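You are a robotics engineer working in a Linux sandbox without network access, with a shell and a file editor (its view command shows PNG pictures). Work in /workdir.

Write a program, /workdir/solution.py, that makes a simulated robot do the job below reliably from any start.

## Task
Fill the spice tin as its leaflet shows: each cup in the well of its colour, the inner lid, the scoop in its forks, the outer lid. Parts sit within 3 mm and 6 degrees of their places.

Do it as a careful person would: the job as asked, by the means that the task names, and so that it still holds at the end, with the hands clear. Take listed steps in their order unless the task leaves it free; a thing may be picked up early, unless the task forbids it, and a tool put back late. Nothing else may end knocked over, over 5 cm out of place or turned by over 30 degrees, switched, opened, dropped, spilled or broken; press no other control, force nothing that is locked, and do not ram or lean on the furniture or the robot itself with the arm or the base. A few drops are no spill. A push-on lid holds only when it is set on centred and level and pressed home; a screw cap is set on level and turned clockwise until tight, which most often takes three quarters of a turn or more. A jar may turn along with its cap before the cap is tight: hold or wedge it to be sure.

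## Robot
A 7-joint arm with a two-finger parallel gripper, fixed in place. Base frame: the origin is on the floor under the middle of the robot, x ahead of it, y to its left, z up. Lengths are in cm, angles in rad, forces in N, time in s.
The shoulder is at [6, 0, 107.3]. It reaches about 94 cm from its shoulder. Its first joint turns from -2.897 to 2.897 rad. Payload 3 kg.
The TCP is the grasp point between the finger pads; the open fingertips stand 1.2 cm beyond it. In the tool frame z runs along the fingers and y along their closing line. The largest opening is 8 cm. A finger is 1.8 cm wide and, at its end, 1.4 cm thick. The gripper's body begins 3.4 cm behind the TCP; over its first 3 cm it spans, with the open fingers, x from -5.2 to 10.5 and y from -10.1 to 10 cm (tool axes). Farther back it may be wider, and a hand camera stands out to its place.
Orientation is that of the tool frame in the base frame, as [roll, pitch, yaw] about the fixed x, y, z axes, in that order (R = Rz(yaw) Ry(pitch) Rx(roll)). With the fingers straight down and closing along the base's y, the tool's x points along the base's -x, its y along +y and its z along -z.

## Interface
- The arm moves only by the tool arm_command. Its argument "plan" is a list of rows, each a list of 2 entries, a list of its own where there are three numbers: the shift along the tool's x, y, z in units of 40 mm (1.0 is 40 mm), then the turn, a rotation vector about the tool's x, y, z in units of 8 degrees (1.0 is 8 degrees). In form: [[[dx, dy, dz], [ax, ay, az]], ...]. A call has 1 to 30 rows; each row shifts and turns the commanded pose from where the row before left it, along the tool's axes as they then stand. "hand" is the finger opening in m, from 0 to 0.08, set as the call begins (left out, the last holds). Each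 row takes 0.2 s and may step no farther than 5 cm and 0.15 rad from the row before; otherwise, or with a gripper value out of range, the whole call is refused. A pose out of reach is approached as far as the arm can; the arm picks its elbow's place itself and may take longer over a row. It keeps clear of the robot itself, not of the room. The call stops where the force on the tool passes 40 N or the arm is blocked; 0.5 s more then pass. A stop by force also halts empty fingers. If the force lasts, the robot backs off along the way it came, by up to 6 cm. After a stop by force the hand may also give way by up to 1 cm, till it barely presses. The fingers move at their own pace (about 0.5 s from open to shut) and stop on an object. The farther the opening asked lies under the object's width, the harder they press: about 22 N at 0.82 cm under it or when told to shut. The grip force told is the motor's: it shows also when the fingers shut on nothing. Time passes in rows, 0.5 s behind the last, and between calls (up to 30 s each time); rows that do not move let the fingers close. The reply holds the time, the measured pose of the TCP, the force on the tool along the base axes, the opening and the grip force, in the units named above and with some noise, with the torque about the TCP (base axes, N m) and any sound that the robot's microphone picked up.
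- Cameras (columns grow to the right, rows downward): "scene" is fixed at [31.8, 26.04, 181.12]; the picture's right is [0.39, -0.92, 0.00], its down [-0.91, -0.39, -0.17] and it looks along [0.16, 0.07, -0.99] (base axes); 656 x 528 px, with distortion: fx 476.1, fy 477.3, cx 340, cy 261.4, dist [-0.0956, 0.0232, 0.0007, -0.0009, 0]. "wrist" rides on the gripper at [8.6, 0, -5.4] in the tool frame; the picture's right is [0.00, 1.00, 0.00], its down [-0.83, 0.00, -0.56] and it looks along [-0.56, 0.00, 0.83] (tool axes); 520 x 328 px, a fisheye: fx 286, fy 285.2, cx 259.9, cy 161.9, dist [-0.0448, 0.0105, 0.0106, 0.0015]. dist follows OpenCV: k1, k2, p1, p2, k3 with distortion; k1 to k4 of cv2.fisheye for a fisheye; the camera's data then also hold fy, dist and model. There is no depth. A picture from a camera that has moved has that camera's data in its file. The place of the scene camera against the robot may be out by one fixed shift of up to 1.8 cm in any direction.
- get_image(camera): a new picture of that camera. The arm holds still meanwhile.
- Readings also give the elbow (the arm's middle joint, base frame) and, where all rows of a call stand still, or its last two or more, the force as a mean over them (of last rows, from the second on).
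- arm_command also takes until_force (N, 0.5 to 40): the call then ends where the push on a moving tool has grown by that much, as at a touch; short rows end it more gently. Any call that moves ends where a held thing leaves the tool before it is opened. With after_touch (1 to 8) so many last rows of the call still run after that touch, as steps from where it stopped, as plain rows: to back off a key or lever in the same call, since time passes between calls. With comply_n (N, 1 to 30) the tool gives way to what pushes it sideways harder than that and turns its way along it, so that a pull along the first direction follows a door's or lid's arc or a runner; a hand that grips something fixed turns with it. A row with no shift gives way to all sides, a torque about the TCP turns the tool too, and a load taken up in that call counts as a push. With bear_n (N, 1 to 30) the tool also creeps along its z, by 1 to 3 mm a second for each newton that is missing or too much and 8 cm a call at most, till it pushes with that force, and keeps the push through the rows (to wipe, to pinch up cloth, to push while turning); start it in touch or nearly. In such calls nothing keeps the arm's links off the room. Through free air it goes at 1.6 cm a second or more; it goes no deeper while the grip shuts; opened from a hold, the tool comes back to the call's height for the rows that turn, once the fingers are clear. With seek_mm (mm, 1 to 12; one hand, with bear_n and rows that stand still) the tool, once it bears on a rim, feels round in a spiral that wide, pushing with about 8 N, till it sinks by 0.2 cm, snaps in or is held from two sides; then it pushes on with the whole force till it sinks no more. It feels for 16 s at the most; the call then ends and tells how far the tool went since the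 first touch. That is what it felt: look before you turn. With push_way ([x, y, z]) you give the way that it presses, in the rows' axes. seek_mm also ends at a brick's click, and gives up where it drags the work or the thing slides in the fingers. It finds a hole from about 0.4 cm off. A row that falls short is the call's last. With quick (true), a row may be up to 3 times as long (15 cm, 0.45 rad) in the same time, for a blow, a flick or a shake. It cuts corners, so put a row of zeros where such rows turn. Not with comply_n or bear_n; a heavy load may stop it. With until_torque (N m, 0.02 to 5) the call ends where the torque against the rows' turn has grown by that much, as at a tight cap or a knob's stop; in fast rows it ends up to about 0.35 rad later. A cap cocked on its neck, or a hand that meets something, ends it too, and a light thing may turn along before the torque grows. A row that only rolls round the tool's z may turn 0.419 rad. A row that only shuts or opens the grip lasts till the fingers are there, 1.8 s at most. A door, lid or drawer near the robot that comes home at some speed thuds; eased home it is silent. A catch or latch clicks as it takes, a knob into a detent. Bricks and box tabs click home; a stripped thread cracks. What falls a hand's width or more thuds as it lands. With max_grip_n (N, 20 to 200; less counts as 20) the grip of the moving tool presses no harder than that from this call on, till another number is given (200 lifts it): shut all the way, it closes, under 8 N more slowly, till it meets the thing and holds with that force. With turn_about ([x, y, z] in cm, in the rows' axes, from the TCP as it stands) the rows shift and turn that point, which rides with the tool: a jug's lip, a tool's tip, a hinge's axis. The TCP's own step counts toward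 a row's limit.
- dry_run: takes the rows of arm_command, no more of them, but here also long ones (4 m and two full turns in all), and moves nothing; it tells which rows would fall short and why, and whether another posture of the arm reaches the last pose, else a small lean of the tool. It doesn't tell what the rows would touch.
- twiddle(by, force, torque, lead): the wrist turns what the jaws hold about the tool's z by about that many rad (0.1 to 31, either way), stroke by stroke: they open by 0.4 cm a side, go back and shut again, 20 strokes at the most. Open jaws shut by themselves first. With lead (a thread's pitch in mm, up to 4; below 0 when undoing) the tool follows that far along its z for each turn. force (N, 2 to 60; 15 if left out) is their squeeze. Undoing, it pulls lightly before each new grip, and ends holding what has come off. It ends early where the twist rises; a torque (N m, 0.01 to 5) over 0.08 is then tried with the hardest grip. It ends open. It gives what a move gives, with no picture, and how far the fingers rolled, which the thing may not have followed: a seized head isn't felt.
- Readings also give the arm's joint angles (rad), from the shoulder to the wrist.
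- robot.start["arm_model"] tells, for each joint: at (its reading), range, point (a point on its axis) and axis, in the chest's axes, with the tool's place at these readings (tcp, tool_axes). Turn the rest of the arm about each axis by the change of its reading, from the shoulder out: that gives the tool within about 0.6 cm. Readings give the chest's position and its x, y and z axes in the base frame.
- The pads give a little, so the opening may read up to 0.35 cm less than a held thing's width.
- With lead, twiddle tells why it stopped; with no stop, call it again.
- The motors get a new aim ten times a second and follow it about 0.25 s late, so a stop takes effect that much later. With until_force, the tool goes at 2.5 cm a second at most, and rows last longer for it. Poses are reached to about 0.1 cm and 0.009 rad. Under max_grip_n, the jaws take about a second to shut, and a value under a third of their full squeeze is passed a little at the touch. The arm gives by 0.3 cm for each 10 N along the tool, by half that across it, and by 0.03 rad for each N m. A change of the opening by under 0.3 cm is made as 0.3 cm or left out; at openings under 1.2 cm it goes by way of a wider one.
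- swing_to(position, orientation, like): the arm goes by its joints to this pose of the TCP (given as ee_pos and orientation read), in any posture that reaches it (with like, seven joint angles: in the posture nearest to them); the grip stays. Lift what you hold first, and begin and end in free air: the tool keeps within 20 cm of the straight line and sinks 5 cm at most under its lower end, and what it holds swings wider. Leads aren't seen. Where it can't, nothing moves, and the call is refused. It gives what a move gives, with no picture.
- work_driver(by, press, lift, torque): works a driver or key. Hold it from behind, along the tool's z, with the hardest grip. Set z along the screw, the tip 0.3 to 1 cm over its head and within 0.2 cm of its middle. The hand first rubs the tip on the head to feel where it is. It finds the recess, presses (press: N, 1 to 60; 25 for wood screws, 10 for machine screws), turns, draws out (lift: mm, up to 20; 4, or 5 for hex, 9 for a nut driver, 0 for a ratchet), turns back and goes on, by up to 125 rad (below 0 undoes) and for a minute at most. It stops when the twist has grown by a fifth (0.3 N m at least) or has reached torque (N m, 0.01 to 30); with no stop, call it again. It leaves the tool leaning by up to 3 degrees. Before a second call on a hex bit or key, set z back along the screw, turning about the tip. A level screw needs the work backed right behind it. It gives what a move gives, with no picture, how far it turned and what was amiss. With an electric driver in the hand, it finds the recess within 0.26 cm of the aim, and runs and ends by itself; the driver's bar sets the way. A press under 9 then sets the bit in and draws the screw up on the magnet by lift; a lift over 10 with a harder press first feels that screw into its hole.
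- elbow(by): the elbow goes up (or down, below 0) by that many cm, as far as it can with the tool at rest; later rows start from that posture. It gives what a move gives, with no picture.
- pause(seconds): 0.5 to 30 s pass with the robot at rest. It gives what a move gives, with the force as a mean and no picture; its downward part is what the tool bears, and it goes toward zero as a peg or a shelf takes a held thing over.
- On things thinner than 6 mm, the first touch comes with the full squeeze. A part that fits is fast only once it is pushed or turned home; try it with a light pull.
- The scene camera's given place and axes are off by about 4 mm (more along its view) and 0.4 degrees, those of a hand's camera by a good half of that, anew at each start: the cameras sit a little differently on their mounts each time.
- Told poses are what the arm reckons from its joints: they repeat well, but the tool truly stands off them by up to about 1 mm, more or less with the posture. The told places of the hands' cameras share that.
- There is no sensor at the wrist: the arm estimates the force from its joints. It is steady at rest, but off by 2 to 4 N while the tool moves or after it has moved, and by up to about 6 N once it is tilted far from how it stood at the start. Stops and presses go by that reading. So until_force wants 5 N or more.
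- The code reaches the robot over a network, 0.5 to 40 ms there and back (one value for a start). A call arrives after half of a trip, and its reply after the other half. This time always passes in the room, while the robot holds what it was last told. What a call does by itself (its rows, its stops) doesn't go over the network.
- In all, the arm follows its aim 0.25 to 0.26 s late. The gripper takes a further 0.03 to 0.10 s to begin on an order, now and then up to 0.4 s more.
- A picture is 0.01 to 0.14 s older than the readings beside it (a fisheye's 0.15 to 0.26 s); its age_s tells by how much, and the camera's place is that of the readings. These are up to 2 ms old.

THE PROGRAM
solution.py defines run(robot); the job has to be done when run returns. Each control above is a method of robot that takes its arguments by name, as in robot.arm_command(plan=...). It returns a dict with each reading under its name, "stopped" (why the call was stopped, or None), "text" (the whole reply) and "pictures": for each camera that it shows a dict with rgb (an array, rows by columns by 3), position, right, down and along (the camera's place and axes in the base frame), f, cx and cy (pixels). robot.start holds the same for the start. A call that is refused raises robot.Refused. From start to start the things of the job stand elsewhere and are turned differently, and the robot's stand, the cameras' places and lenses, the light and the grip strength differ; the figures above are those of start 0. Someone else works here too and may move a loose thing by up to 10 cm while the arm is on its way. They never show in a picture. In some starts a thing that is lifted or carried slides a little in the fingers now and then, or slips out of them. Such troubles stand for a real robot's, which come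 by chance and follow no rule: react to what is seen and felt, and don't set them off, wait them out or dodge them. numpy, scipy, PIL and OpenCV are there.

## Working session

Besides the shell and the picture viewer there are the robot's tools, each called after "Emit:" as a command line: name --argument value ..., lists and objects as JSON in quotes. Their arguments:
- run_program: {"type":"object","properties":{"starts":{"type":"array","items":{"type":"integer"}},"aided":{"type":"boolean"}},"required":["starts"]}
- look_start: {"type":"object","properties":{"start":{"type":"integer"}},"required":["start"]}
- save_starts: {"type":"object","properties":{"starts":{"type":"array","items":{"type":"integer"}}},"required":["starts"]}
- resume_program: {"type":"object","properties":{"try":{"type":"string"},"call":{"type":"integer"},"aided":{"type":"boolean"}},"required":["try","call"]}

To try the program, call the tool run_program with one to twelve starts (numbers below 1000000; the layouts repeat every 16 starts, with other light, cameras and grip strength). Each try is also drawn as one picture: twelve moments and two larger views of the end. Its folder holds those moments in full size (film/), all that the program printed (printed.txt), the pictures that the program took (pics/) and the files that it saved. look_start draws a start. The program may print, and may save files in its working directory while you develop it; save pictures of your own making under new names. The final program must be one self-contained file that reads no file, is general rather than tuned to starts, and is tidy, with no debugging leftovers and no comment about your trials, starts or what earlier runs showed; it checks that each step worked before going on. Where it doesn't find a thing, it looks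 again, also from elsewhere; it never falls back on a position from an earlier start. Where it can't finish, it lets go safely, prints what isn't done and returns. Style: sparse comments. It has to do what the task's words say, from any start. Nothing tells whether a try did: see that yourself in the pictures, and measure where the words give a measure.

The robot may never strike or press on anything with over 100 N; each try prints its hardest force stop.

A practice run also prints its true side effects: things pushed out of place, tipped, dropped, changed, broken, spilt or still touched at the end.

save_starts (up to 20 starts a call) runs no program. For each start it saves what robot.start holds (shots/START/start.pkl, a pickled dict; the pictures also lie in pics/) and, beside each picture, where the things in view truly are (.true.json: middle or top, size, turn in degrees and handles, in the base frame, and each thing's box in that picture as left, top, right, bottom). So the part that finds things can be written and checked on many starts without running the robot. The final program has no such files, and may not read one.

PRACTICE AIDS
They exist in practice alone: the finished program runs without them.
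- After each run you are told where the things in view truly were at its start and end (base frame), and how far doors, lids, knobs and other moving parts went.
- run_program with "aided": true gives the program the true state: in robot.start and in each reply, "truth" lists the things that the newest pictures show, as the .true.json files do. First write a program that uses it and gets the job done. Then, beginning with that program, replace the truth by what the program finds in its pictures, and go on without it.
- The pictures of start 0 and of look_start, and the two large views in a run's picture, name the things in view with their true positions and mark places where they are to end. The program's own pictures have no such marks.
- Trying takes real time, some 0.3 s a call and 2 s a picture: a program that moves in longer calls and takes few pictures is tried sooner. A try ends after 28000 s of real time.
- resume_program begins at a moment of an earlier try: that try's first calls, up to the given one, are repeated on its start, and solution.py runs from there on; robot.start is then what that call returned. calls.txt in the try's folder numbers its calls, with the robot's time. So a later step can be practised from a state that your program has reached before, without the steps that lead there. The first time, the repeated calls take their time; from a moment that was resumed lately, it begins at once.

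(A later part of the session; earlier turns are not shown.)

```bash
cd /workdir/dev; cat p0*.py p1*.py p2*.py
```

```text
"""Fills the spice tin: middle cup, six ring cups, inner lid, scoop, outer lid.

Lengths are in cm and angles in rad; a pose is a 4 x 4 matrix. Parts are found in the hand
camera's pictures by fitting the edges of their known shapes.
"""
from collections import namedtuple
from contextlib import suppress
from functools import lru_cache
from itertools import product

import cv2
import numpy as np
from scipy.spatial.transform import Rotation

DEG = np.pi / 180
X, Y, Z = np.eye(3)


class Trouble(Exception):
    """A step that did not work out and may be tried again."""


class Lost(Exception):
    """The job can't be finished."""


# ---------------------------------------------------------------- geometry

def shift(x=0.0, y=0.0, z=0.0):
    pose = np.eye(4)
    pose[:3, 3] = x, y, z
    return pose


def turn(vector):
    pose = np.eye(4)
    pose[:3, :3] = cv2.Rodrigues(np.array(vector, float))[0]
    return pose


def moved(pose, step):
    return pose @ shift(*step[:3]) @ turn(step[3:])


def step_to(start, end):
    step = inverse(start) @ end
    return np.array([*step[:3, 3], *Rotation.from_matrix(step[:3, :3]).as_rotvec()])


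def between(start, end, share):
    return moved(start, share * step_to(start, end))


def inverse(pose):
    return np.linalg.inv(pose)


def apply(pose, points):
    return np.asarray(points) @ pose[:3, :3].T + pose[:3, 3]


def unit(vectors):
    return vectors / (np.linalg.norm(vectors, axis=-1, keepdims=True) + 1e-12)


def wrap(angle, middle=0.0):
    return (angle - middle + np.pi) % (2 * np.pi) - np.pi + middle


def yaw_of(pose):
    return np.arctan2(pose[..., 1, 0] - pose[..., 0, 1], pose[..., 0, 0] + pose[..., 1, 1])


def tilt_of(pose):
    return np.arccos(np.clip(pose[..., 2, 2], -1, 1))


def levelled(pose):
    return shift(*pose[:3, 3]) @ turn(yaw_of(pose) * Z)


def squared(pose):
    """The same axis with y level; one that is nearly upright or level is made so."""
    tilt = tilt_of(pose)
    square = np.round(tilt / (90 * DEG)) * 90 * DEG
    heading = np.arctan2(pose[1, 2], pose[0, 2])
    return shift(*pose[:3, 3]) @ turn(heading * Z) @ turn((square if abs(tilt - square) < 5 * DEG else tilt) * Y)


def apart(a, b):
    return np.linalg.norm(a[:2, 3] - b[:2, 3])


# ---------------------------------------------------------------- shapes

COUNTER, BOARD = 74.0, 74.8
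CUPS = {"turmeric cup": (172, 110, 20), "chilli cup": (160, 52, 36), "cardamom cup": (92, 95, 41),
        "salt cup": (214, 195, 161), "cumin cup": (87, 54, 30), "mustard seed cup": (53, 45, 36),
        "rose petal cup": (150, 67, 73)}
LIGHT_WOOD, DARK_WOOD, BLACK = (174, 123, 66), (148, 101, 54), (34, 27, 21)
WELLS = dict(zip(CUPS, [shift(z=0.4)] + [turn(i * 60 * DEG * Z) @ shift(5.785, 0, 0.4) for i in range(6)]))
CUP_RADIUS, CUP_HEIGHT = 2.28, 3.6
FORKS_X, FORKS_Y = (0.0, -2.6), -4.7

# A cylinder or tube that stands on its pose; one with no height is glass and hides nothing.
Drum = namedtuple("Drum", "pose radius height bore", defaults=[-1.0])

# edges: rows of point, direction, the side that it shows from (zero for any) and bulge
#   (the outline of a rounded part lies that far beside the point)
# patches: points with their colour
# radii, rise: the circles that the part is spotted by, and their height over its origin
# level: the height of the origin at rest
# spread: how far a first guess of the pose may be off
# turns: how many ways round to try
# flip: the move that turns over a part which looks much the same upside down
# bar: the score that a fit has to pass
Shape = namedtuple("Shape", "edges drums patches radii rise level spread turns flip bar", defaults=[None, 0.45])


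def ring(radius, z, x=0.0, y=0.0, bulge=0.0):
    angles = np.linspace(0, 2 * np.pi, int(14 + 9 * radius), endpoint=False)
    return np.array([[x + radius * cos, y + radius * sin, z, -sin, cos, 0, 0, 0, 0, bulge]
                     for cos, sin in zip(np.cos(angles), np.sin(angles))])


def line(start, end, side=(0, 0, 0), bulge=0.0):
    way = np.subtract(end, start)
    count = int(np.linalg.norm(way) / 0.25) + 1
    return np.array([[*(start + way * (i + 0.5) / count), *unit(way), *side, bulge] for i in range(count)])


def block(middle, size, rounding=0.0):
    """The upper and lower edges of a box; of rounded ones only those that make its outline."""
    half, edges = np.array(size) / 2 - rounding, []
    for side, up in product((X, Y, -X, -Y), (Z, -Z)):
        centre, along = middle + (side + up) * half, np.cross(Z, side) * half
        shows = side if up[2] < 0 else -side * (rounding > 0)
        edges.append(line(centre - along, centre + along, shows, rounding))
    return np.vstack(edges)


def dab(radius, z, x=0.0, y=0.0):
    return np.array([[x + radius * np.cos(a), y + radius * np.sin(a), z] for a in np.arange(12) * 30 * DEG])


def streak(start, end):
    return np.linspace(start, end, 12)


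def placed(pose, drums):
    return [drum._replace(pose=pose @ drum.pose) for drum in drums]


def within(drums, point, margin):
    """Whether the point lies in one of the drums, or closer to it than the margin."""
    for drum in drums:
        x, y, z = apply(inverse(drum.pose), point)
        if max(np.hypot(x, y) - drum.radius, drum.bore - np.hypot(x, y), z - drum.height, -z) < margin:
            return True
    return False


def edges_at(pose, edges):
    points, ways, sides, bulges = np.hsplit(edges, [3, 6, 9])
    return apply(pose, points), ways @ pose[:3, :3].T, sides @ pose[:3, :3].T, bulges


def cup(colour):
    """The origin is the middle of the rim."""
    edges = [ring(CUP_RADIUS, 0), ring(2.04, 0), ring(CUP_RADIUS, -3.28), ring(2.04, -CUP_HEIGHT),
             line([0, 0, -3.2], [0, 0, -0.4], bulge=2.27)[::2], line([0, 0, -3.2], [0, 0, -0.4], bulge=-2.27)[::2]]
    drums = [Drum(shift(z=-3.55), 2.04, 0.4), Drum(shift(z=-3.23), CUP_RADIUS, 2.7),
             Drum(shift(z=-0.6), CUP_RADIUS, 0.6, 2.04)]
    return Shape(np.vstack(edges), drums, [(dab(0.8, -0.5), colour)],
                 radii=(2.1,), rise=-0.1, level=BOARD + CUP_HEIGHT, spread=(1, 1, 0.5, 0.2, 0.2, 1e-3), turns=1,
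                 flip=shift(z=-CUP_HEIGHT) @ turn(np.pi * Y))


def inner_lid(forks=FORKS_X):
    edges, drums, patches = [ring(8.73, 0.79), ring(0.99, 2.38)], [Drum(shift(), 8.73, 0.79), Drum(shift(), 0.99, 2.38)], []
    for x in forks:
        edges.append(block([x, FORKS_Y, 0.93], [0.59, 2.18, 0.24]))
        patches.append((streak([x, FORKS_Y - 0.5, 1.05], [x, FORKS_Y + 0.5, 1.05]), DARK_WOOD))
        for y in (FORKS_Y - 0.89, FORKS_Y + 0.89):
            corners = product((x - 0.295, x + 0.295), (y - 0.2, y + 0.2))
            edges += [block([x, y, 1.335], [0.59, 0.4, 0.57]), *(line([*xy, 1.05], [*xy, 1.62]) for xy in corners)]
            drums.append(Drum(shift(x, y), 0.3, 1.62))
    return Shape(np.vstack(edges), drums, patches,
                 radii=(8.73,), rise=0.8, level=BOARD, spread=(1, 1, 0.5, 0.05, 0.05, 0.2), turns=45, bar=0.39)


def outer_lid():
    edges = [ring(9.16, 3.79), ring(9.14, 0.0), ring(6.54, 3.59), ring(1.37, 5.75), ring(1.32, 4.36)]
    drums = [Drum(shift(), 9.16, 3.6, 8.9), Drum(shift(z=3.3), 9.16, 0.4, 6.54), Drum(shift(z=3.6), 6.54, 0),
             Drum(shift(z=4.36), 1.35, 1.39)]
    return Shape(np.vstack(edges), drums, [(dab(0.9, 5.75), BLACK)],
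                 radii=(6.54, 9.16), rise=3.7, level=BOARD, spread=(1, 1, 0.5, 0.05, 0.05, 1e-3), turns=1)


def scoop():
    """The origin lies on the handle's axis, in the middle of the bowl."""
    handle = block([-3.14, 0, 0], [5.08, 1.2, 1.05], rounding=0.2)
    edges = [handle[handle[:, 0] < -1.3], ring(1.22, 0.52), ring(0.98, 0.55)]
    drums = [Drum(shift(z=-0.55), 1.1, 1.1), Drum(shift(-5.5) @ turn(90 * DEG * Y), 0.45, 4.4)]
    return Shape(np.vstack(edges), drums, [(streak([-4.9, 0, 0.55], [-1.7, 0, 0.55]), LIGHT_WOOD)],
                 radii=(1.0, 1.22), rise=0.55, level=BOARD + 1.1, spread=(1, 1, 0.5, 0.05, 0.05, 0.2), turns=36)


SHAPES = {**{name: cup(colour) for name, colour in CUPS.items()},
          "inner lid": inner_lid(), "scoop": scoop(), "outer lid": outer_lid()}


def tin(seated):
    """The tin with the parts that are in it, given as poses in its own axes."""
    edges, drums, patches = [ring(8.77, 4.78), ring(8.475, 4.76)], [Drum(shift(), 8.77, 4.8, 8.475)], []
    if "inner lid" in seated:
        edges, seated = [ring(9.0, 3.4, bulge=0.2)], {name: seated[name] for name in seated if name not in CUPS}
    else:
        for name, well in WELLS.items():
            drums.append(Drum(well, 2.57, 1.0, 2.36))
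            if name not in seated:
                edges += [ring(2.073, 0.41, *well[:2, 3]), ring(2.363, 1.37, *well[:2, 3])]
                patches.append((dab(1.0, 0.41, *well[:2, 3]), 0.7 * np.array(CUPS[name]) + 5))
    for name, pose in seated.items():
        part = inner_lid(forks=()) if name == "inner lid" and "scoop" in seated else SHAPES[name]
        edges.append(np.hstack(edges_at(pose, part.edges)))
        drums += placed(pose, part.drums)
        patches += [(apply(pose, points), colour) for points, colour in part.patches]
    return Shape(np.vstack(edges), drums, patches,
                 radii=(8.65,), rise=4.9, level=COUNTER, spread=(1, 1, 0.2, 0.004, 0.004, 0.2), turns=48, bar=0.42)


# ---------------------------------------------------------------- camera

Fit = namedtuple("Fit", "pose score")


def finger_drums(gap):
    parts = [(0.5, 0.8, -1.0, 0.88, 2.3), (-0.5, 0.8, -1.0, 0.88, 2.3), (0, 1.8, -3.4, 1.7, 2.7), (0, 3.2, -4.4, 2.1, 2.5)]
    return [Drum(shift(x, side * (gap / 2 + out), z), radius, height)
            for side in (-1, 1) for x, out, z, radius, height in parts]


def hidden(points, eye, drums, skin=0.07):
    """Which points the drums hide from the eye; a point in a drum's skin is not hidden by that alone."""
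    inward = inverse(np.array([drum.pose for drum in drums]))
    radius, height, bore = np.array([drum[1:] for drum in drums]).T[..., None]
    start = inward[:, :3, :3] @ points.T + inward[:, :3, 3:]
    way = inward[:, :3, :3] @ (eye - points).T + 1e-9
    square = (way[:, :2] ** 2).sum(1)
    nearest = -(start[:, :2] * way[:, :2]).sum(1) / square
    outer, inner = (np.sqrt(np.maximum(nearest ** 2 - ((start[:, :2] ** 2).sum(1) - size ** 2) / square, 0))
                    for size in (radius - skin, np.maximum(bore + skin, 0)))
    foot, top = -start[:, 2] / way[:, 2], (np.maximum(height - skin, 0) - start[:, 2]) / way[:, 2]
    enters = np.maximum(np.minimum(foot, top).clip(0, 1), nearest - outer)
    leaves = np.minimum(np.maximum(foot, top).clip(0, 1), nearest + outer)
    return ((enters < leaves) & ((enters < nearest - inner) | (leaves > nearest + inner))).any(0)


class View:
    """One picture of the hand camera. mount is the camera's error of place and turn; blockers hide parts of it."""

    def __init__(self, picture, mount, blockers):
        self.image = cv2.GaussianBlur(np.asarray(picture["rgb"], np.float32), (0, 0), 0.7)
        axes = np.column_stack([picture["right"], picture["down"], picture["along"]])
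        self.told = shift(*picture["position"]) @ turn(Rotation.from_matrix(axes).as_rotvec())
        self.focal = np.array([picture["f"], picture["fy"]])
        self.middle = np.array([picture["cx"], picture["cy"]])
        self.lens = [*picture["dist"][::-1], 1.0]
        self.blockers = blockers
        self.remount(mount)

    def remount(self, mount):
        self.mount = mount
        self.pose = moved(self.told, mount)
        self.eye = self.pose[:3, 3]

    def project(self, points):
        local = (points - self.eye) @ self.pose[:3, :3]
        off = np.hypot(local[..., 0], local[..., 1]) + 1e-9
        angle = np.arctan2(off, local[..., 2])
        scale = angle * np.polyval(self.lens, angle ** 2) / off
        return local[..., :2] * scale[..., None] * self.focal + self.middle

    def colours(self, pixels):
        return cv2.remap(self.image, pixels.astype(np.float32), None, cv2.INTER_LINEAR, borderMode=cv2.BORDER_REPLICATE)

    def sees(self, points, drums=()):
        pixels = self.project(points)
        seen = ((pixels > 3) & (pixels < np.array(self.image.shape[1::-1]) - 4)).all(-1)
        seen[seen] = ~hidden(points[seen], self.eye, [*self.blockers, *drums])
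        return seen

    def outline(self, shape, pose):
        """The visible edge points of a shape, with their directions."""
        points, ways, sides, bulges = edges_at(pose, shape.edges)
        points = points + bulges * unit(np.cross(ways, self.eye - points))
        seen = self.sees(points, placed(pose, shape.drums)) & ((sides * (self.eye - points)).sum(1) >= 0)
        return points[seen], ways[seen]

    def match(self, points, ways, reach):
        """Seeks an edge across each point: its offset in pixels, its clearness, and the pixels per cm of shift."""
        near = self.project(points[:, None] + 0.01 * np.vstack([[0, 0, 0], np.eye(3)]))
        pixels, rates = near[:, 0], (near[:, 1:] - near[:, :1]) / 0.01
        along = unit(np.einsum("ni,nij->nj", ways, rates))
        across = along[:, ::-1] * [-1, 1]
        steps = np.arange(-reach - 1, reach + 1.01, 0.25)
        cut = pixels[:, None] + across[:, None] * steps[:, None]
        before, behind = self.colours(cut - along[:, None]), self.colours(cut + along[:, None])
        profile = (before + behind) / 2
        slope = np.linalg.norm(profile[:, 4:] - profile[:, :-4], axis=2)
        askew = np.linalg.norm(behind - before, axis=2)[:, 3:-3] / 2
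        left, middle, right = slope[:, :-2], slope[:, 1:-1], slope[:, 2:]
        clear = (middle >= left) * (middle > right) * middle ** 2 / (middle ** 2 + 4 * askew ** 2 + 9)
        offsets = steps[3:-3] + 0.125 * np.clip((right - left) / (np.abs(2 * middle - left - right) + 1e-6), -1, 1)
        best = np.arange(len(points)), (clear * np.sqrt(middle) * np.exp(-0.5 * (offsets / reach) ** 2)).argmax(1)
        return offsets[best], clear[best], np.einsum("nij,nj->ni", rates, across)


def fit(shape, guess, views, spread, start=None, reaches=(6, 4, 3, 2, 1.5), calibrate=False):
    """Fits the pose to the pictures' edges; spread tells how far it may be off the guess, in its own axes."""
    stiffness = 1 / np.array([*spread, *[0.3] * 3, *[0.008] * 3]) ** 2
    free = 12 if calibrate else 6
    pose, score = guess if start is None else start, 0.0
    for reach in reaches:
        found = []
        for view in views:
            points, ways = view.outline(shape, pose)
            if len(points):
                offsets, clear, rates = view.match(points, ways, reach)
                slopes = [sign * part @ frame[:3, :3] for sign, frame in [(1, pose), (-1, view.pose)]
                          for part in (rates, np.cross(points - frame[:3, 3], rates))]
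                found.append(np.column_stack([offsets, clear, *slopes]))
        if sum(map(len, found)) < 0.12 * len(shape.edges):
            return Fit(guess, 0.0)
        found = np.vstack(found)
        offsets, clear, slopes = found[:, 0], found[:, 1], found[:, 2:2 + free]
        pull = (stiffness * [*step_to(guess, pose), *views[0].mount])[:free]
        step = np.zeros(free)
        for _ in range(8):
            weights = clear / (1 + ((offsets - slopes @ step) / (0.3 * reach)) ** 2)
            step = np.linalg.solve(slopes.T * weights @ slopes + np.diag(stiffness[:free]),
                                   slopes.T @ (weights * offsets) - pull)
        pose = moved(pose, step[:6])
        for view in views if calibrate else []:
            view.remount(view.mount + step[6:])
        score = np.mean(clear * np.exp(-0.5 * ((offsets - slopes @ step) / 0.7) ** 2))
    return Fit(pose, score)


def best_of(fits):
    return max(fits, key=lambda found: found.score)


def polish(shape, guess, views, spread, scatter):
    """The best of many fits from scattered starts; one alone may catch on the wrong edges."""
    chance = np.random.default_rng(0)
    best = fit(shape, guess, views, spread)
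    for size, count in [(1.0, 20), (0.5, 10), (0.25, 6)]:
        starts = [moved(best.pose, size * chance.normal(size=6) * scatter) for _ in range(count)]
        best = best_of([best] + [fit(shape, guess, views, spread, start, (5, 3, 2, 2, 1.5)) for start in starts])
    return best
```

```bash
cd /workdir/dev; cat p3*.py p4*.py p5*.py
```

```text
# ---------------------------------------------------------------- finding

TOPPLED = 45 * DEG
SAME_COLOUR, NEAR_COLOUR = 0.28, 0.38


def edge_field(image):
    """At each pixel the way across the edge there, with its angle doubled; the length tells how clear it is."""
    dx, dy = (cv2.Sobel(image, -1, *order, scale=0.125) for order in [(1, 0), (0, 1)])
    weight = 1 / ((dx * dx + dy * dy).sum(2) + 6)
    return (dx * dx - dy * dy).sum(2) * weight, (2 * dx * dy).sum(2) * weight


def grid_round(frame, point, reach, cell):
    """A grid on the frame's floor, round the place under the point."""
    x, y, _ = apply(inverse(frame), point)
    span = np.arange(-reach, reach, cell)
    return apply(frame, np.dstack([*np.meshgrid(x + span, y + span), np.zeros([len(span)] * 2)]))


@lru_cache(32)
def circles(view, radii, plane):
    """Poses of circles of these radii in a plane (place and turn), each with the share of it that shows as an edge."""
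    frame, cell = moved(np.eye(4), plane), min(0.09 + 0.03 * radii[0], 0.25)
    grid = grid_round(frame, view.eye, 10 + 1.1 * (view.eye[2] - plane[2]), cell)
    seen = cv2.erode(view.sees(grid).astype(np.float32), None)
    fields = [field * seen for field in edge_field(view.colours(view.project(grid)))]
    reach = int(max(radii) / cell) + 3
    y, x = np.mgrid[-reach:reach + 1, -reach:reach + 1]
    band = sum(np.exp(-0.5 * (np.hypot(x, y) - radius / cell) ** 2) for radius in radii)
    band /= band.sum()
    double = 2 * np.arctan2(y, x)
    total, shown = (sum(cv2.filter2D(image, -1, kernel, borderType=cv2.BORDER_CONSTANT) for image, kernel in pairs)
                    for pairs in [zip(fields, (band * np.cos(double), band * np.sin(double))), [(seen, band)]])
    share = total / np.maximum(shown, 0.8)
    peaks = (share == cv2.dilate(share, np.ones((15, 15)))) & (share > 0.3)
    return [(part, shift(*point) @ turn(plane[3:])) for part, point in zip(share[peaks], grid[peaks])]


def flat(*heights):
    return [(0, 0, height, 0, 0, 0) for height in heights]


def wall_share(view, field, middles, axis):
    """For cups with these middles, how much of the outline of the wall's near half shows as an edge."""
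    half = np.vstack([ring(CUP_RADIUS, 1.75)[2:17:2], line([CUP_RADIUS, 0, -1.5], [CUP_RADIUS, 0, 1.5])[::3]])
    points, ways = (np.vstack([part, part * [-1, 1, -1]]) for part in (half[:, :3], half[:, 3:6]))
    across = unit(np.cross(view.eye - middles, axis))
    frames = np.stack(np.broadcast_arrays(across, np.cross(axis, across), axis), 1)
    pixels, ahead = (view.project(middles[:, None] + spots @ frames) for spots in (points, points + 0.05 * ways))
    along = (ahead - pixels) @ [1, 1j]
    columns, rows = np.moveaxis(pixels.round().astype(int).clip(0, np.array(field.shape[::-1]) - 1), -1, 0)
    return -(field[rows, columns] * along.conj() / along).real.mean(1)


def lying_cups(views, point):
    """Poses of a toppled cup round the point; the clearest first."""
    grid = grid_round(np.eye(4), point, *np.linalg.norm(views[0].eye - point) * np.array([0.75, 0.015]))
    poses = [shift(z=COUNTER + height) @ turn(heading * DEG * Z) @ turn(tilt * DEG * Y)
             for height, tilt, end in [(2.3, 90, 180), (3.0, 90, 180), (3.1, 62, 360)] for heading in range(0, end, 15)]
    shares, counts = np.zeros([len(poses), *grid.shape[:2]]), 0
    for view in views:
        field = cv2.GaussianBlur(np.dstack(edge_field(view.image)), (0, 0), 1.0) @ [1, 1j]
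        seen = view.sees(grid + (COUNTER + 4.5) * Z)
        counts += seen
        for pose, share in zip(poses, shares):
            share[seen] += wall_share(view, field, grid[seen] + pose[:3, 3], pose[:3, 2])
    best, which = shares.max(0) / np.maximum(counts, 2), shares.argmax(0)
    peaks = (best == cv2.dilate(best, np.ones((5, 5)))) & (best > 0.25)
    return [shift(*grid[peaks][i]) @ poses[which[peaks][i]] @ shift(z=CUP_HEIGHT / 2) for i in np.argsort(-best[peaks])]


def off_colour(shape, poses, views):
    """For each pose, how far the patches are from their colours; infinite if they are hidden."""
    spots, wanted = (np.array(column) for column in zip(*shape.patches))
    points = np.array([apply(pose, spots) for pose in poses])
    misses = []
    for view in views:
        seen = np.array([view.sees(some, placed(pose, shape.drums)) for some, pose in zip(points, poses)])
        colours = view.colours(view.project(points).reshape(len(poses), -1, 2)).reshape(points.shape)
        red, green, blue = np.moveaxis(np.log((colours + 8) / (wanted[:, None] + 8)), -1, 0)
        miss = np.linalg.norm([red - green, blue - green, 0.125 * (red + green + blue)], axis=0)
        misses.append(np.ma.array(miss, mask=~seen | (seen.mean(2, keepdims=True) < 0.45)))
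    return np.ma.median(np.ma.median(np.ma.concatenate(misses, 2), 2), 1).filled(np.inf)


def facing(views, point):
    """The two views that look most steeply down on the point."""
    seeing = [view for view in views if view.sees(point[None])[0]]
    return sorted(seeing, key=lambda view: -unit(view.eye - point)[2])[:2]


def unevenness(views, place):
    """How much the colour varies round a place, as it does at a board's edge or at other things; 1 if it isn't seen."""
    points = apply(place, [dab(1.5, -0.4), dab(3.2, -0.4)])
    colours = [np.log(view.colours(view.project(points)) + 8) for view in views if view.sees(points).all()]
    return min([np.ptp(some, axis=(0, 1)).max() for some in colours] + [1])


def ways_round(shape, origin, views, count):
    """Merits and fitted poses of a part turned about its origin, for so many of the turns with the best colours."""
    near = facing(views, apply(origin, shape.rise * Z))
    if not near:
        return []
    guesses = [origin @ turn(2 * np.pi * i / shape.turns * Z) for i in range(shape.turns)]
    misses = off_colour(shape, guesses, near[:1])
    fits = [fit(shape, guesses[i], near, shape.spread) for i in np.argsort(misses)[:count] if misses[i] < NEAR_COLOUR]
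    return [(score - 0.7 * off_colour(shape, [pose], near)[0], pose) for pose, score in fits]


def spot(shape, views, planes):
    """Likely poses of a part in the pictures, with its origin in one of these planes; the likeliest first."""
    raised = [(x, y, z + shape.rise, *lean) for x, y, z, *lean in planes]
    marks = [mark for view, plane in product(views, raised) for mark in circles(view, shape.radii, plane)]
    tried, ranked = [], []
    for _, mark in sorted(marks, key=lambda mark: -mark[0])[:120]:
        if all(np.linalg.norm(mark - other) > 0.7 for other in tried):
            tried.append(mark)
            ranked += ways_round(shape, mark @ shift(z=-shape.rise), views, 3)
    for pose in best_apart(ranked)[:2]:
        ranked += ways_round(shape, pose, views, shape.turns)
    return best_apart(ranked)


def spot_fallen(shape, views, guess):
    """Likely poses of a part that has dropped near the guess and may lie at any height, aslant or toppled."""
    if shape.flip is None:
        leans = [20 * DEG * turn(way * Z)[:3, 0] for way in np.arange(8) * 45 * DEG]
        aslant = [(*guess[:2, 3], COUNTER + height, *lean) for height, lean in product((2.8, 4.2), leans)]
        return spot(shape, views, flat(*COUNTER + np.arange(0.4, 7, 1.3)) + aslant)
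    guesses, ranked = [guess] + lying_cups(views, guess[:3, 3])[:30], []
    for view, plane in product(views, flat(*COUNTER + CUP_HEIGHT + np.array([0, 0.8, 1.6]))):
        guesses += [mark for _, mark in sorted(circles(view, shape.radii, plane), key=lambda mark: -mark[0])[:8]]
    for guess, way in product(guesses, (np.eye(4), shape.flip)):
        pose, score = fit(shape, guess @ way, views, shape.spread)
        miss = off_colour(shape, [pose], views)[0]
        ranked.append((score - 0.7 * (min(miss, 0.2) if tilt_of(pose) > TOPPLED else miss), pose))
    return best_apart(ranked)


def best_apart(ranked):
    poses = []
    for merit, pose in sorted(ranked, key=lambda entry: -entry[0]):
        if merit > 0.2 and all(apart(pose, other) > 2 for other in poses):
            poses.append(pose)
    return poses


def confirm(shape, guess, views):
    """The part's exact pose, or None if the pictures don't bear the guess out. A toppled cup shows no colour."""
    scatter = np.array(shape.spread) * [0.1, 0.1, 0.3, 1, 1, 0.1]
    fits = [polish(shape, guess, views, shape.spread, scatter)]
    if shape.flip is not None:
        fits.append(polish(shape, fits[0].pose @ shape.flip, views, shape.spread, scatter))
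    misses = off_colour(shape, [found.pose for found in fits], views)
    best = np.argmax([found.score + 0.04 * found.pose[2, 2] for found in fits] + 0.1 * (misses < SAME_COLOUR))
    (pose, score), miss = fits[best], misses[best]
    each = sorted(fit(shape, pose, [view], [1e-3] * 6, reaches=(1.5,)).score for view in views)
    clear = score > shape.bar and min(each[-2:]) > 0.77 * shape.bar
    sunken = apply(pose, shape.edges[:, :3])[:, 2].min() < COUNTER - 0.6
    return pose if clear and (miss < SAME_COLOUR or tilt_of(pose) > TOPPLED) and not sunken else None


# ---------------------------------------------------------------- arm

SHOULDER = np.array([6.0, 0.0, 107.3])
WRIST_BACK, WRIST_SIDE = 20.7, 8.8
STRETCH = (23.5, 71.6)
TWIST = (-124 * DEG, 222 * DEG)
FINGERS_DOWN = turn(np.pi * Y)
CAMERA_PLACE, CAMERA_PITCH = np.array([8.6, 0.0, -5.4]), 34 * DEG


def tool_pose(point, heading, lean=0.0):
    """The camera looks toward heading; a positive lean points the fingers that way too."""
    return shift(*point) @ turn(heading * Z) @ turn(-lean * Y) @ FINGERS_DOWN


def bearing(point):
    return np.arctan2(point[..., 1] - SHOULDER[1], point[..., 0] - SHOULDER[0])


def twist_of(tool):
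    """The hand's heading against the way from the shoulder to it."""
    return wrap(yaw_of(tool @ FINGERS_DOWN) - bearing(tool[..., :3, 3]), np.mean(TWIST))


def stretch_of(tool):
    """How far the wrist is from the shoulder."""
    x, y, z = np.einsum("...ij,...i->j...", tool[..., :3, :3], SHOULDER - tool[..., :3, 3])
    return np.hypot(np.hypot(x, y) - WRIST_SIDE, z + WRIST_BACK)


def reachable(tool, spare=0.0):
    stretch, twist = stretch_of(tool), twist_of(tool)
    return (STRETCH[0] <= stretch) & (stretch <= STRETCH[1] - spare) & (TWIST[0] <= twist) & (twist <= TWIST[1])


def in_range(poses):
    return [pose for pose in poses if np.linalg.norm(pose[:3, 3] - SHOULDER) < 98]


def view_pose(target, twist, pitch, distance):
    """A reachable pose whose camera aims at target, as near as may be to this twist and this pitch from the vertical."""
    for share, angle in product((1, 0.6, 0.3), sorted(np.arange(0, 62, 2) * DEG, key=lambda a: abs(a - pitch))):
        heading = bearing(target) + share * twist
        eye = target - distance * apply(turn(heading * Z), [np.sin(angle), 0, -np.cos(angle)])
        tool = tool_pose(eye, heading, angle - CAMERA_PITCH) @ shift(*-CAMERA_PLACE)
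        if reachable(tool, spare=1):
            return tool
    raise Trouble("a place is out of sight")


def arc(start, end):
    """The way from start to end round the shoulder, with the wrist turning within its range."""
    def split(tool):
        x, y = tool[:2, 3] - SHOULDER[:2]
        way, twist = bearing(tool[:3, 3]), twist_of(tool)
        slant = step_to(turn((way + twist) * Z), tool @ FINGERS_DOWN)[3:]
        return np.array([np.hypot(x, y), way, tool[2, 3], twist, *slant])

    first, last = split(start), split(end)
    limit = max(stretch_of(start), stretch_of(end), STRETCH[1] - 2)

    def at(share):
        radius, way, height, twist, *slant = first + share * (last - first)
        spoke, hand = shift(*SHOULDER[:2], height) @ turn(way * Z), turn(twist * Z) @ turn(slant) @ FINGERS_DOWN
        too_far = max(stretch_of(spoke @ shift(radius) @ hand) - limit, 0)
        return spoke @ shift(radius - too_far) @ hand
    return at


def row(start, end):
    step = step_to(start, end)
    return [(step[:3] / 4).tolist(), (step[3:] / (8 * DEG)).tolist()]


class Arm:
    """Keeps track of the measured pose and of the commanded one (aim), from which the rows count."""

    def __init__(self, robot):
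        self.robot = robot
        self.note(robot.start)
        self.aim = self.pose

    def note(self, reply):
        self.pose = shift(*reply["ee_pos"]) @ turn(Rotation.from_euler("xyz", reply["orientation"]).as_rotvec())
        self.gap = reply["finger_gap"]
        self.joints = reply["joint angles"]
        self.stopped = reply["stopped"]

    def miss(self, tool):
        return np.linalg.norm(self.pose[:3, 3] - tool[:3, 3])

    def follow(self, path, **options):
        """Runs through the poses; false if the robot stopped on the way."""
        for first in range(0, len(path), 30):
            part = path[first:first + 30]
            try:
                self.note(self.robot.arm_command(plan=[row(a, b) for a, b in zip([self.aim] + part, part)], **options))
            except self.robot.Refused as refusal:
                raise Trouble(f"a move was refused ({refusal})") from refusal
            if self.stopped:
                self.aim = self.pose
                return False
            self.aim = part[-1]
        astray = self.miss(self.aim) > 0.4 or np.linalg.norm(step_to(self.aim, self.pose)[3:]) > 1.5 * DEG
        self.aim = self.pose if astray else between(self.aim, self.pose, 0.3)
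        return True

    def move(self, tool, pace=3.5):
        """A smooth move through free air."""
        way = arc(self.aim, tool)
        probe = [way(share) for share in np.linspace(0, 1, 11)]
        steps = [step_to(a, b) for a, b in zip(probe, probe[1:])]
        length = 10 * max(max(np.linalg.norm(step[:3]) / pace, np.linalg.norm(step[3:]) / 0.14) for step in steps)
        count = int(1.5 * length) + 1
        path = [way(3 * s * s - 2 * s ** 3) for s in np.arange(1, count + 1) / count]
        if not self.follow(path + [tool] * 3):
            raise Trouble(f"a move was stopped ({self.stopped})")
        if self.miss(tool) > 0.6:
            raise Trouble("a move fell short")

    def settle(self, tool):
        """Moves there and works off the joints' stiction."""
        for _ in range(3):
            self.move(tool)
            if apart(self.pose, tool) < 0.06:
                break

    def feel(self, tool, force, stride=0.4):
        """A straight, slow move that ends at a touch; true if there was one."""
        count = int(np.linalg.norm(tool[:3, 3] - self.aim[:3, 3]) / stride) + 1
        return not self.follow([between(self.aim, tool, (i + 1) / count) for i in range(count)], until_force=force)

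    def unwind(self):
        """The elbow creeps round from move to move; this brings it back before a joint reaches its end."""
        if abs(self.joints[2]) < 1.0:
            return
        way = bearing(self.pose[:3, 3])
        tool = tool_pose(SHOULDER + apply(turn(way * Z), [40, 0, -3]), way)
        with suppress(Trouble):
            self.move(tool)
        with suppress(self.robot.Refused):
            angles = Rotation.from_matrix(tool[:3, :3]).as_euler("xyz")
            self.note(self.robot.swing_to(position=tool[:3, 3].tolist(), orientation=angles.tolist(),
                                          like=[float(way), 0, 0, 2.2, 0, 0.9, 0]))
            self.aim = self.pose

    def at_height(self, z):
        return shift(z=z - self.aim[2, 3]) @ self.aim

    def fingers(self, gap):
        self.follow([self.aim] * 3, hand=float(np.clip(gap, 0, 8)) / 100)


# ---------------------------------------------------------------- grasps

# width, opening, release: finger gaps when holding, taking and letting go
# bites: where on the part the pads' middles may close, the best first
# pitch: how far the hand may lean against the part at the tin, in degrees
# leans: how far it may pitch and roll against a part that is only set aside
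# spins: how many ways round the hand may stand to the part
# play: how far the part may sit off its planned pose in the fingers
# foot: how far the part reaches below its origin
# depth: how far it sinks into its place
# proud: how high over its place it may stand to be let go
# slack: how far beside its place it may be seen to count as in it
# wrong_way: the cost of setting the part down turned otherwise than its place
Grip = namedtuple("Grip", "width opening release bites pitch leans spins play foot depth proud slack wrong_way")
CUP_GRIP = Grip(4.55, 6.0, 5.0, [(x, 0, z) for z in (-1.4, -1.0, -0.6, -2.0, -2.6) for x in (0, -0.33, 0.33)],
                pitch=16, leans=(180, 0), spins=24, play=(0.3, 0.04, 0.5, 0.005, 0.15, 1e-3),
                foot=CUP_HEIGHT, depth=1.0, proud=0.45, slack=0.3, wrong_way=0)
GRIPS = {**dict.fromkeys(CUPS, CUP_GRIP),
         "inner lid": Grip(2.0, 3.6, 3.0, [(0, 0, 1.65), (0, 0, 1.85)],
                           pitch=44, leans=(44, 0), spins=24, play=(0.1, 0.1, 0.3, 0.03, 0.03, 0.02),
                           foot=0, depth=0.6, proud=0.3, slack=0.4, wrong_way=12),
         "scoop": Grip(1.1, 2.6, 2.0, [(-3.49, 0, 0.4)],
                       pitch=0, leans=(44, 20), spins=2, play=(0.02, 0.04, 0.3, 0.01, 0.12, 0.01),
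                       foot=0.55, depth=0.7, proud=0.35, slack=0.2, wrong_way=np.inf),
         "outer lid": Grip(2.75, 4.4, 3.8, [(0, 0, 4.7), (0, 0, 4.95)],
                           pitch=44, leans=(44, 0), spins=24, play=(0.15, 0.04, 0.3, 0.005, 0.05, 1e-3),
                           foot=0, depth=1.5, proud=0.7, slack=0.4, wrong_way=0)}
PAD_MIDDLE, FINGERTIP = 0.6, 1.2
MOST_LEAN = 46 * DEG

# For a part that stands, lies or is upside down: the tilt from which it drops onto its foot or its side.
RIGHTING = (0.0, 34 * DEG, 116 * DEG)


def hand_lines(gap):
    """Short lines of three points through the fingers and under the hand's body, and which are the body's."""
    fingers = [[[x, side * (gap / 2 + share * max(1.4, 1.05 + 0.52 * up)), FINGERTIP - up] for share in (0, 0.5, 1)]
               for x, side, up in product((-0.9, 0.9), (-1, 1), (0, 0.7, 1.2, 2, 2.8))]
    body = [[[x, y + step, -3.4] for step in (-2.5, 0, 2.5)] for x, y in product(np.linspace(-5.2, 10.5, 6), (-7.5, 0, 7.5))]
    return np.array(fingers + body), np.array([[False]] * len(fingers) + [[True]] * len(body))


def awkwardness(all_tools, gap, drums):
    """The cost of each tool pose: infinite if out of reach or in collision."""
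    costs, lean = np.full(all_tools.shape[:-2], np.inf), np.pi - tilt_of(all_tools)
    chosen = (lean < MOST_LEAN) & reachable(all_tools) & reachable(shift(z=8) @ all_tools)
    tools, (lines, body) = all_tools[chosen], hand_lines(gap)
    wanted, needed = np.where(body, 1.5, 0.5), np.where(body, 0.5, -0.1)
    points = lines @ np.swapaxes(tools[:, None, :3, :3], 2, 3) + tools[:, None, None, :3, 3]
    lowest = points[..., 2][:, body[:, 0]].min((1, 2))
    possible = lowest > BOARD + 0.7
    cost = ((twist_of(tools) / (110 * DEG)) ** 2 + lean[chosen] * (1 + lean[chosen]) + 0.25 * np.maximum(82 - lowest, 0)
            + 0.3 * np.maximum(stretch_of(tools) - STRETCH[1] + 4, 0))
    for drum in drums:
        if (np.linalg.norm(tools[:, :3, 3] - drum.pose[:3, 3], axis=1) < drum.radius + 18).any():
            x, y, z = np.moveaxis(apply(inverse(drum.pose), points), -1, 0)
            out = np.hypot(x, y)
            within = np.where(body, -1, drum.bore) - out.max(2, keepdims=True)
            beyond = np.where(body, out, out.min(2, keepdims=True)) - drum.radius
            room = np.maximum(np.maximum(within, beyond), np.maximum(z - drum.height, -z - 1))
            cost += 3 * np.maximum(1 - room / wanted, 0).max((1, 2)) ** 2
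            possible &= (room > needed).all((1, 2))
    costs[chosen] = np.where(possible, cost, np.inf)
    return costs


def spins(grip):
    return np.array([turn(2 * np.pi * i / grip.spins * Z) for i in range(grip.spins)])


def plan_grasp(name, pose, targets, drums, leans, whim):
    """A grasp with which the part can also be left on one of the targets, or None; whim varies the choice.

    It is given as the part's pose, turned to suit the hand if the part is round, and the tool's pose.
    """
    grip = GRIPS[name]
    options = list(product(grip.bites, *(np.arange(-most, most + 1, 4) * DEG for most in leans)))
    grasps = np.array([shift(*bite) @ turn(roll * X) @ turn(pitch * Y) @ FINGERS_DOWN @ shift(z=-PAD_MIDDLE)
                       for bite, pitch, roll in options])
    hub = shift(*grip.bites[0][:2])
    ways = hub @ spins(grip) @ inverse(hub)
    grasps = ways @ grasps[:, None]
    cost = awkwardness(pose @ grasps, grip.opening, drums + placed(pose, SHAPES[name].drums))
    cost = np.maximum(cost, awkwardness(pose @ grasps, grip.width, drums))
    cost += np.array([[np.abs(np.subtract(bite, grip.bites[0])).sum() + 3 * abs(roll)] for bite, _, roll in options])
    useful = np.isfinite(cost).any(1)
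    leave = np.min([awkwardness(target @ grasps[useful], grip.release, drums) for target in targets], axis=0)
    cost[useful] += 1.2 * np.minimum(leave, leave.min(1, keepdims=True) + grip.wrong_way)
    cost += whim * np.random.default_rng().random(cost.shape)
    option, spin = np.unravel_index(cost.argmin(), cost.shape)
    if np.isinf(cost[option, spin]):
        return None
    return pose @ ways[spin] if grip.wrong_way == 0 else pose, pose @ grasps[option, spin]


def plan_seat(name, hold, targets, drums):
    """The pose on one of the targets in which the held part can best be set down."""
    grip = GRIPS[name]
    seats = np.array(targets)[:, None] @ spins(grip)
    cost = awkwardness(seats @ inverse(hold), grip.release, drums)
    cost[:, 1:] += grip.wrong_way
    if np.isinf(cost.min()):
        raise Trouble(f"there is no room to set the {name} down")
    return seats[np.unravel_index(cost.argmin(), cost.shape)]


def underside(name, pose):
    tilt = tilt_of(pose)
    return pose[2, 3] - GRIPS[name].foot * max(np.cos(tilt), 0) - max(SHAPES[name].radii) * np.sin(tilt)


def tipped(name, spot, tilt):
    """The poses of a part that touches down on the spot with this tilt, facing every way."""
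    pose = turn(tilt * Y) @ shift(z=CUP_HEIGHT / 2)
    return list(spot @ spins(CUP_GRIP) @ shift(z=-underside(name, pose)) @ pose)
```

```bash
cd /workdir/dev; cat tiltput.py; cat dbg_rec.py; cat t67.py; cat slip.py slip_cups.py; cat check.py
```

```text
_dropped = set()
_carry = Job.carry
def _slipping(self, seat):
    name, hold, source = self.load
    if name in _dropped or tilt_of(source) < 8 * DEG or name not in CUPS or source[0, 3] < 45:
        return _carry(self, seat)
    _dropped.add(name)
    self.arm.move(shift(z=4.5) @ self.arm.aim, 1.5)
    self.arm.fingers(6)
    self.places[name], self.load = [shift(*(self.arm.pose @ hold)[:2, 3], SHAPES[name].level)], None
    _say("======== dropped", name)
    raise Trouble("let fall")
Job.carry = _slipping
def _work(self):
    self.arm.fingers(8)
    self.calibrate()
    for name in CUPS:
        if _R.truth[name]["tilt"] > 8 and _R.truth[name]["centre"][0] > 45:
            with suppress(Lost):
                self.put(name)
Job.work = _work


# ---------------------------------------------------------------- development recorder
import pickle as _pickle, time as _time
np.set_printoptions(precision=2, suppress=True, linewidth=220)
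_ALIAS = {"tin": "round spice tin", "scoop": "wooden spice scoop"}


class _Rec:
    def __init__(self, robot):
        self._r = robot
        self.start = robot.start
        self.Refused = robot.Refused
        self.log = [("start", {}, robot.start)]
        self.truth = {t["name"]: t for t in robot.start.get("truth", [])}
        self.pics = 0
        self.notes = []

    def __getattr__(self, name):
        f = getattr(self._r, name)
        def call(**kw):
            r = f(**kw)
            self.log.append((name, kw, r))
            if name == "swing_to": _say("swing", np.array(self.log[-2][2].get("joint angles", 0)), np.array(r["joint angles"]), r["stopped"], np.array(r["ee_pos"]) - kw["position"])
            self.pics += name == "get_image"
            for t in r.get("truth", []):
                self.truth[t["name"]] = t
            snd = [l for l in r.get("text", "").splitlines() if any(w in l for w in ("sound", "heard", "click", "thud", "stopped")) and "as much as was asked" not in l]
            if snd: _say("SOUND", snd)
            return r
        return call

    def save(self):
        _pickle.dump(self.log, open("log.pkl", "wb"))
        _pickle.dump([(n, k, {a: b for a, b in r.items() if a != "pictures"}) for n, k, r in self.log], open("lite.pkl", "wb"))
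        _pickle.dump(self.notes, open("notes.pkl", "wb"))


_R = None
_out = []
def _say(*a):
    _out.append(f"[{len(_R.log) - 1} p{_R.pics}] " + " ".join(str(x) for x in a))
def _err(name, pose):
    t = _R.truth.get(_ALIAS.get(name, name))
    if t is None or "size" not in t: return f"at {pose[:3, 3]} tilt {tilt_of(pose) / DEG:.1f}"
    c = apply(pose, [0, 0, -1.8] if name in CUPS else [-2.21, 0, 0] if name == "scoop" else [0, 0, t["size"][2] / 2])
    yaw = "" if name in CUPS or name == "outer lid" else f" dyaw {wrap(yaw_of(pose) - t['yaw'] * DEG) / DEG:.1f}"
    return f"true {t['centre']} err {c - t['centre']} tilt {tilt_of(pose) / DEG:.1f}/{t['tilt']}{yaw}"
def _wrap(owner, name, report):
    f = owner[name] if isinstance(owner, dict) else getattr(owner, name)
    def g(*a, **k):
        try:
            r = f(*a, **k)
        except Trouble as e:
            _say("TROUBLE in", name, e)
            raise
        report(r, *a, **k)
        return r
    owner.__setitem__(name, g) if isinstance(owner, dict) else setattr(owner, name, g)
_last = {}
_wrap(globals(), "polish", lambda r, *a, **k: _last.update(before=_last.get("polish", 0), polish=r.score, pose0=_last.get("pose"), pose=r.pose))
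_wrap(globals(), "fit", lambda r, *a, **k: _last.update(fit=r.score))
def _hold(j):
    h = inverse(j.load.hold)
    return f"tool in part {h[:3, 3]} rot {step_to(FINGERS_DOWN, h)[3:] / DEG}"
_wrap(globals(), "in_range", lambda r, p: _last.setdefault("firsts", []).append(r[0] if r else None))
def _survey(r, j):
    _say("survey", {n[:4]: len(p) for n, p in j.places.items() if n in j.guessed},
         "wrong:", [n for n, p in j.places.items() if p and _ALIAS.get(n, n) in _R.truth and np.linalg.norm(p[0][:2, 3] - _R.truth[_ALIAS.get(n, n)]["centre"][:2]) > 3.5])
_wrap(Job, "survey", _survey)
_wrap(Job, "calibrate", lambda r, j: _say("mount", j.mount[:3], j.mount[3:] / DEG, _err("tin", j.places["tin"][0]), f"score {_last['polish']:.2f}"))
_wrap(Job, "inspect", lambda r, j, n, g: _R.notes.append(("inspect", _R.pics, n, g if r is None else r, j.mount)) or _say("inspect", n, "NONE" if r is None else _err(n, r), f"score {_last['before']:.2f}/{_last['polish']:.2f}" if n in CUPS else f"score {_last['polish']:.2f}"))
_wrap(Job, "inspect_fallen", lambda r, j, n, g, d: _R.notes.append(("inspect", _R.pics, n, g if r is None else r, j.mount)) or _say("fallen", n, "NONE" if r is None else _err(n, r), f"score {_last['before']:.2f}/{_last['polish']:.2f}" if n in CUPS else f"score {_last['polish']:.2f}"))
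_wrap(globals(), "plan_grasp", lambda r, n, *a: _say("  no grasp") if r is None else _say("  grasp", n, (inverse(r[0]) @ r[1])[:3, 3], f"lean {180 - tilt_of(r[1]) / DEG:.0f} twist {twist_of(r[1]) / DEG:.0f} stretch {stretch_of(r[1]):.1f}"))
_wrap(Job, "take", lambda r, j, n, *a, **k: None)
def _inhand(r, j):
    _R.notes.append(("hand", _R.pics, j.load.name, j.arm.pose @ j.load.hold, j.mount))
    _say("  hand", _hold(j), f"score {_last['polish']:.2f} gap {j.arm.gap:.2f}", _err(j.load.name, j.arm.pose @ j.load.hold))
_wrap(Job, "look_in_hand", _inhand)
def _tin(r, j, v):
    _R.notes.append(("tin", _R.pics, dict(j.seated), j.places["tin"][0], j.mount))
    _say("  tin", _err("tin", j.places["tin"][0]) if r else "NONE", f"score {_last['fit']:.2f}")
_wrap(Job, "refit_tin", _tin)
_wrap(Job, "lower", lambda r, j, s: _say("  lower", f"height {r:.2f} twist {twist_of(j.arm.pose) / DEG:.0f} stretch {stretch_of(j.arm.pose):.1f} off", ((j.arm.pose @ j.load.hold)[:2, 3] - s[:2, 3]), "F", _R.log[-1][2].get("ft_force")))
_wrap(Job, "in_place", lambda r, j, n, p: apart(p, j.target(n)) < 3 and _say("  in place", r, step_to(j.target(n), p)[:3], step_to(j.target(n), p)[3:] / DEG))
_wrap(Job, "slide_scoop", lambda r, j, p: _say("  slid"))
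_wrap(Job, "undisturbed", lambda r, j: _say("undisturbed", r, f"score {_last['before']:.2f}/{_last['polish']:.2f}", step_to(_last["pose"] @ SEATS["scoop"], _last["pose0"])[:2], f"{wrap(yaw_of(_last['pose']) - yaw_of(j.tin_pose())) / DEG:.1f}"))
_wrap(Job, "free_places", lambda r, j, n, p: _say("places", [(q[:2, 3].round(1).tolist(), round(float(unevenness(j.views, q)), 2), round(float(j.room_at(n, q)), 1)) for q in r[:5]]))
_wrap(Job, "check_neighbours", lambda r, j, *p: _say("neighbours", r))
_run = run


def run(robot):
    global _R
    _R = _Rec(robot)
    try:
        _run(_R)
    finally:
        _R.save()
        open("debug.txt", "w").write("\n".join(_out) + "\n")
        print("cpu", round(_time.process_time(), 1), "pics", _R.pics, "calls", len(_R.log))
import os; os.environ['OMP_NUM_THREADS']='1'; os.environ['OPENBLAS_NUM_THREADS']='1'
from hv import *
import time
from multiprocessing import Pool
np.set_printoptions(precision=1,suppress=True,linewidth=200)
CASES=[]
for run in ['038_start36','038_start39','038_start41','038_start42','037_start39','037_start41']:
    log=pickle.load(open(f'/workdir/runs/{run}/lite.pkl','rb')); notes=pickle.load(open(f'/workdir/runs/{run}/notes.pkl','rb'))
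    TT={}; T={}; n=0
    for k,kw,r in log:
        T={**T,**{t['name']:t for t in r.get('truth',[])}}
        if k=='get_image': n+=1; TT[n]=T
    last=None
    for kind,p,name,pose,mount in notes:
        if kind=='inspect' and tilt_of(pose)>TOPPLED and (last is None or apart(last,pose)>1):
            last=pose; CASES.append((run,p,name,pose,TT[p]))
def ev(c):
    run,p,name,pose,T=c; pose=squared(pose); t0=time.time()
    j=Job.__new__(Job); j.views=[]; j.sources={}; j.seated={}
    j.places={'tin':[tinpose(T['round spice tin'])],**{n:[truepose(T['wooden spice scoop' if n=='scoop' else n])] for n in SHAPES}}; j.places[name]=[pose]
    out=[]
    j.take=lambda n,part,tool: out.append(f"take lean {180-tilt_of(tool)/DEG:.0f} twist {twist_of(tool)/DEG:.0f}")
    j.set_down=lambda seat: out.append(f"to {seat[:2,3]} tilt {tilt_of(seat)/DEG:.0f}")
    try: j.rearrange(name,pose,0)
    except Trouble as e: out.append(str(e))
    return f"{run} {p} {name[:6]} at {pose[:2,3]} {time.time()-t0:.0f}s {out}"
if __name__=='__main__':
    with Pool(2) as p:
        for s in p.imap(ev,CASES): print(s,flush=True)


_rng = None
_dropped = set()
_WHO = None
_carry = Job.carry
def _slipping(self, seat):
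    global _rng
    _rng = _rng or np.random.default_rng(int(abs(self.robot.start["pictures"]["scene"]["position"][0]) * 1e4))
    name, hold, _ = self.load
    if name in _dropped or not self.in_tin(seat) or not _WHO(name):
        return _carry(self, seat)
    _dropped.add(name)
    here = self.arm.aim @ hold
    d = min(_rng.uniform(0.5, _FAR(name)), apart(here, seat))
    _carry(self, shift(*d * unit(here[:2, 3] - seat[:2, 3])) @ seat)
    self.arm.fingers(min(GRIPS[name].width + 1.2, 8))
    self.places[name], self.load = [shift(*(self.arm.pose @ hold)[:2, 3], SHAPES[name].level)], None
    _say("======== dropped", name, f"{d:.1f} before its seat")
    raise Trouble("let fall")
Job.carry = _slipping
_WHO = lambda name: name in CUPS and _rng.random() < 0.6
_FAR = lambda name: 8
def _work(self):
    self.arm.fingers(8)
    self.calibrate()
    middle, *ring_cups = CUPS
    for name in [middle, *ring_cups[::2], *ring_cups[1::2]]:
        self.put(name)
Job.work = _work
import pickle,sys,glob,numpy as np
W=["turmeric","chilli","cardamom","salt","cumin","mustard seed","rose petal"]
for f in sorted(sum([glob.glob(f'/workdir/runs/{a}*/lite.pkl') for a in sys.argv[1:]],[])):
    log=pickle.load(open(f,'rb')); truth={}; rel={}; maxF=0
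    for n,kw,r in log:
        now={t['name']:t for t in r.get('truth',[])}
        truth.update(now)
        if 'ft_force' in r: maxF=max(maxF,np.linalg.norm(r['ft_force']))
        tin=truth.get('round spice tin')
        for k,t in now.items():
            if tin and 'centre' in t and 'tilt' in t:
                a=np.radians(tin['yaw']); d=np.array(t['centre'])-tin['centre']
                rel[k]=(np.array([d[0]*np.cos(a)+d[1]*np.sin(a),-d[0]*np.sin(a)+d[1]*np.cos(a),t['centre'][2]]),t['tilt'],(t['yaw']-tin['yaw']+180)%360-180)
    out=[]
    for i,w in enumerate(W):
        p,tl,_=rel[w+' cup']; a=np.radians(60*(i-1)); want=np.array([5.785*np.cos(a),5.785*np.sin(a)])*(i>0)
        out.append((np.linalg.norm(p[:2]-want),abs(p[2]-76.2),tl))
    s=f"{f.split('/')[-2]:16s} cups worst xy {max(o[0] for o in out):.2f} z {max(o[1] for o in out):.1f} tilt {max(o[2] for o in out)}"
    for k,want in [('inner lid',(0,0,79.4)),('wooden spice scoop',(0,-4.7,79.8)),('outer lid',(0,0,80.5))]:
        if k in rel:
            p,tl,y=rel[k]; s+=f" | {k[:5]} {np.round(p-want,2)} t{tl}"+(f" y{y}" if k!='outer lid' else '')
    print(s,f"maxF {maxF:.0f}")
```

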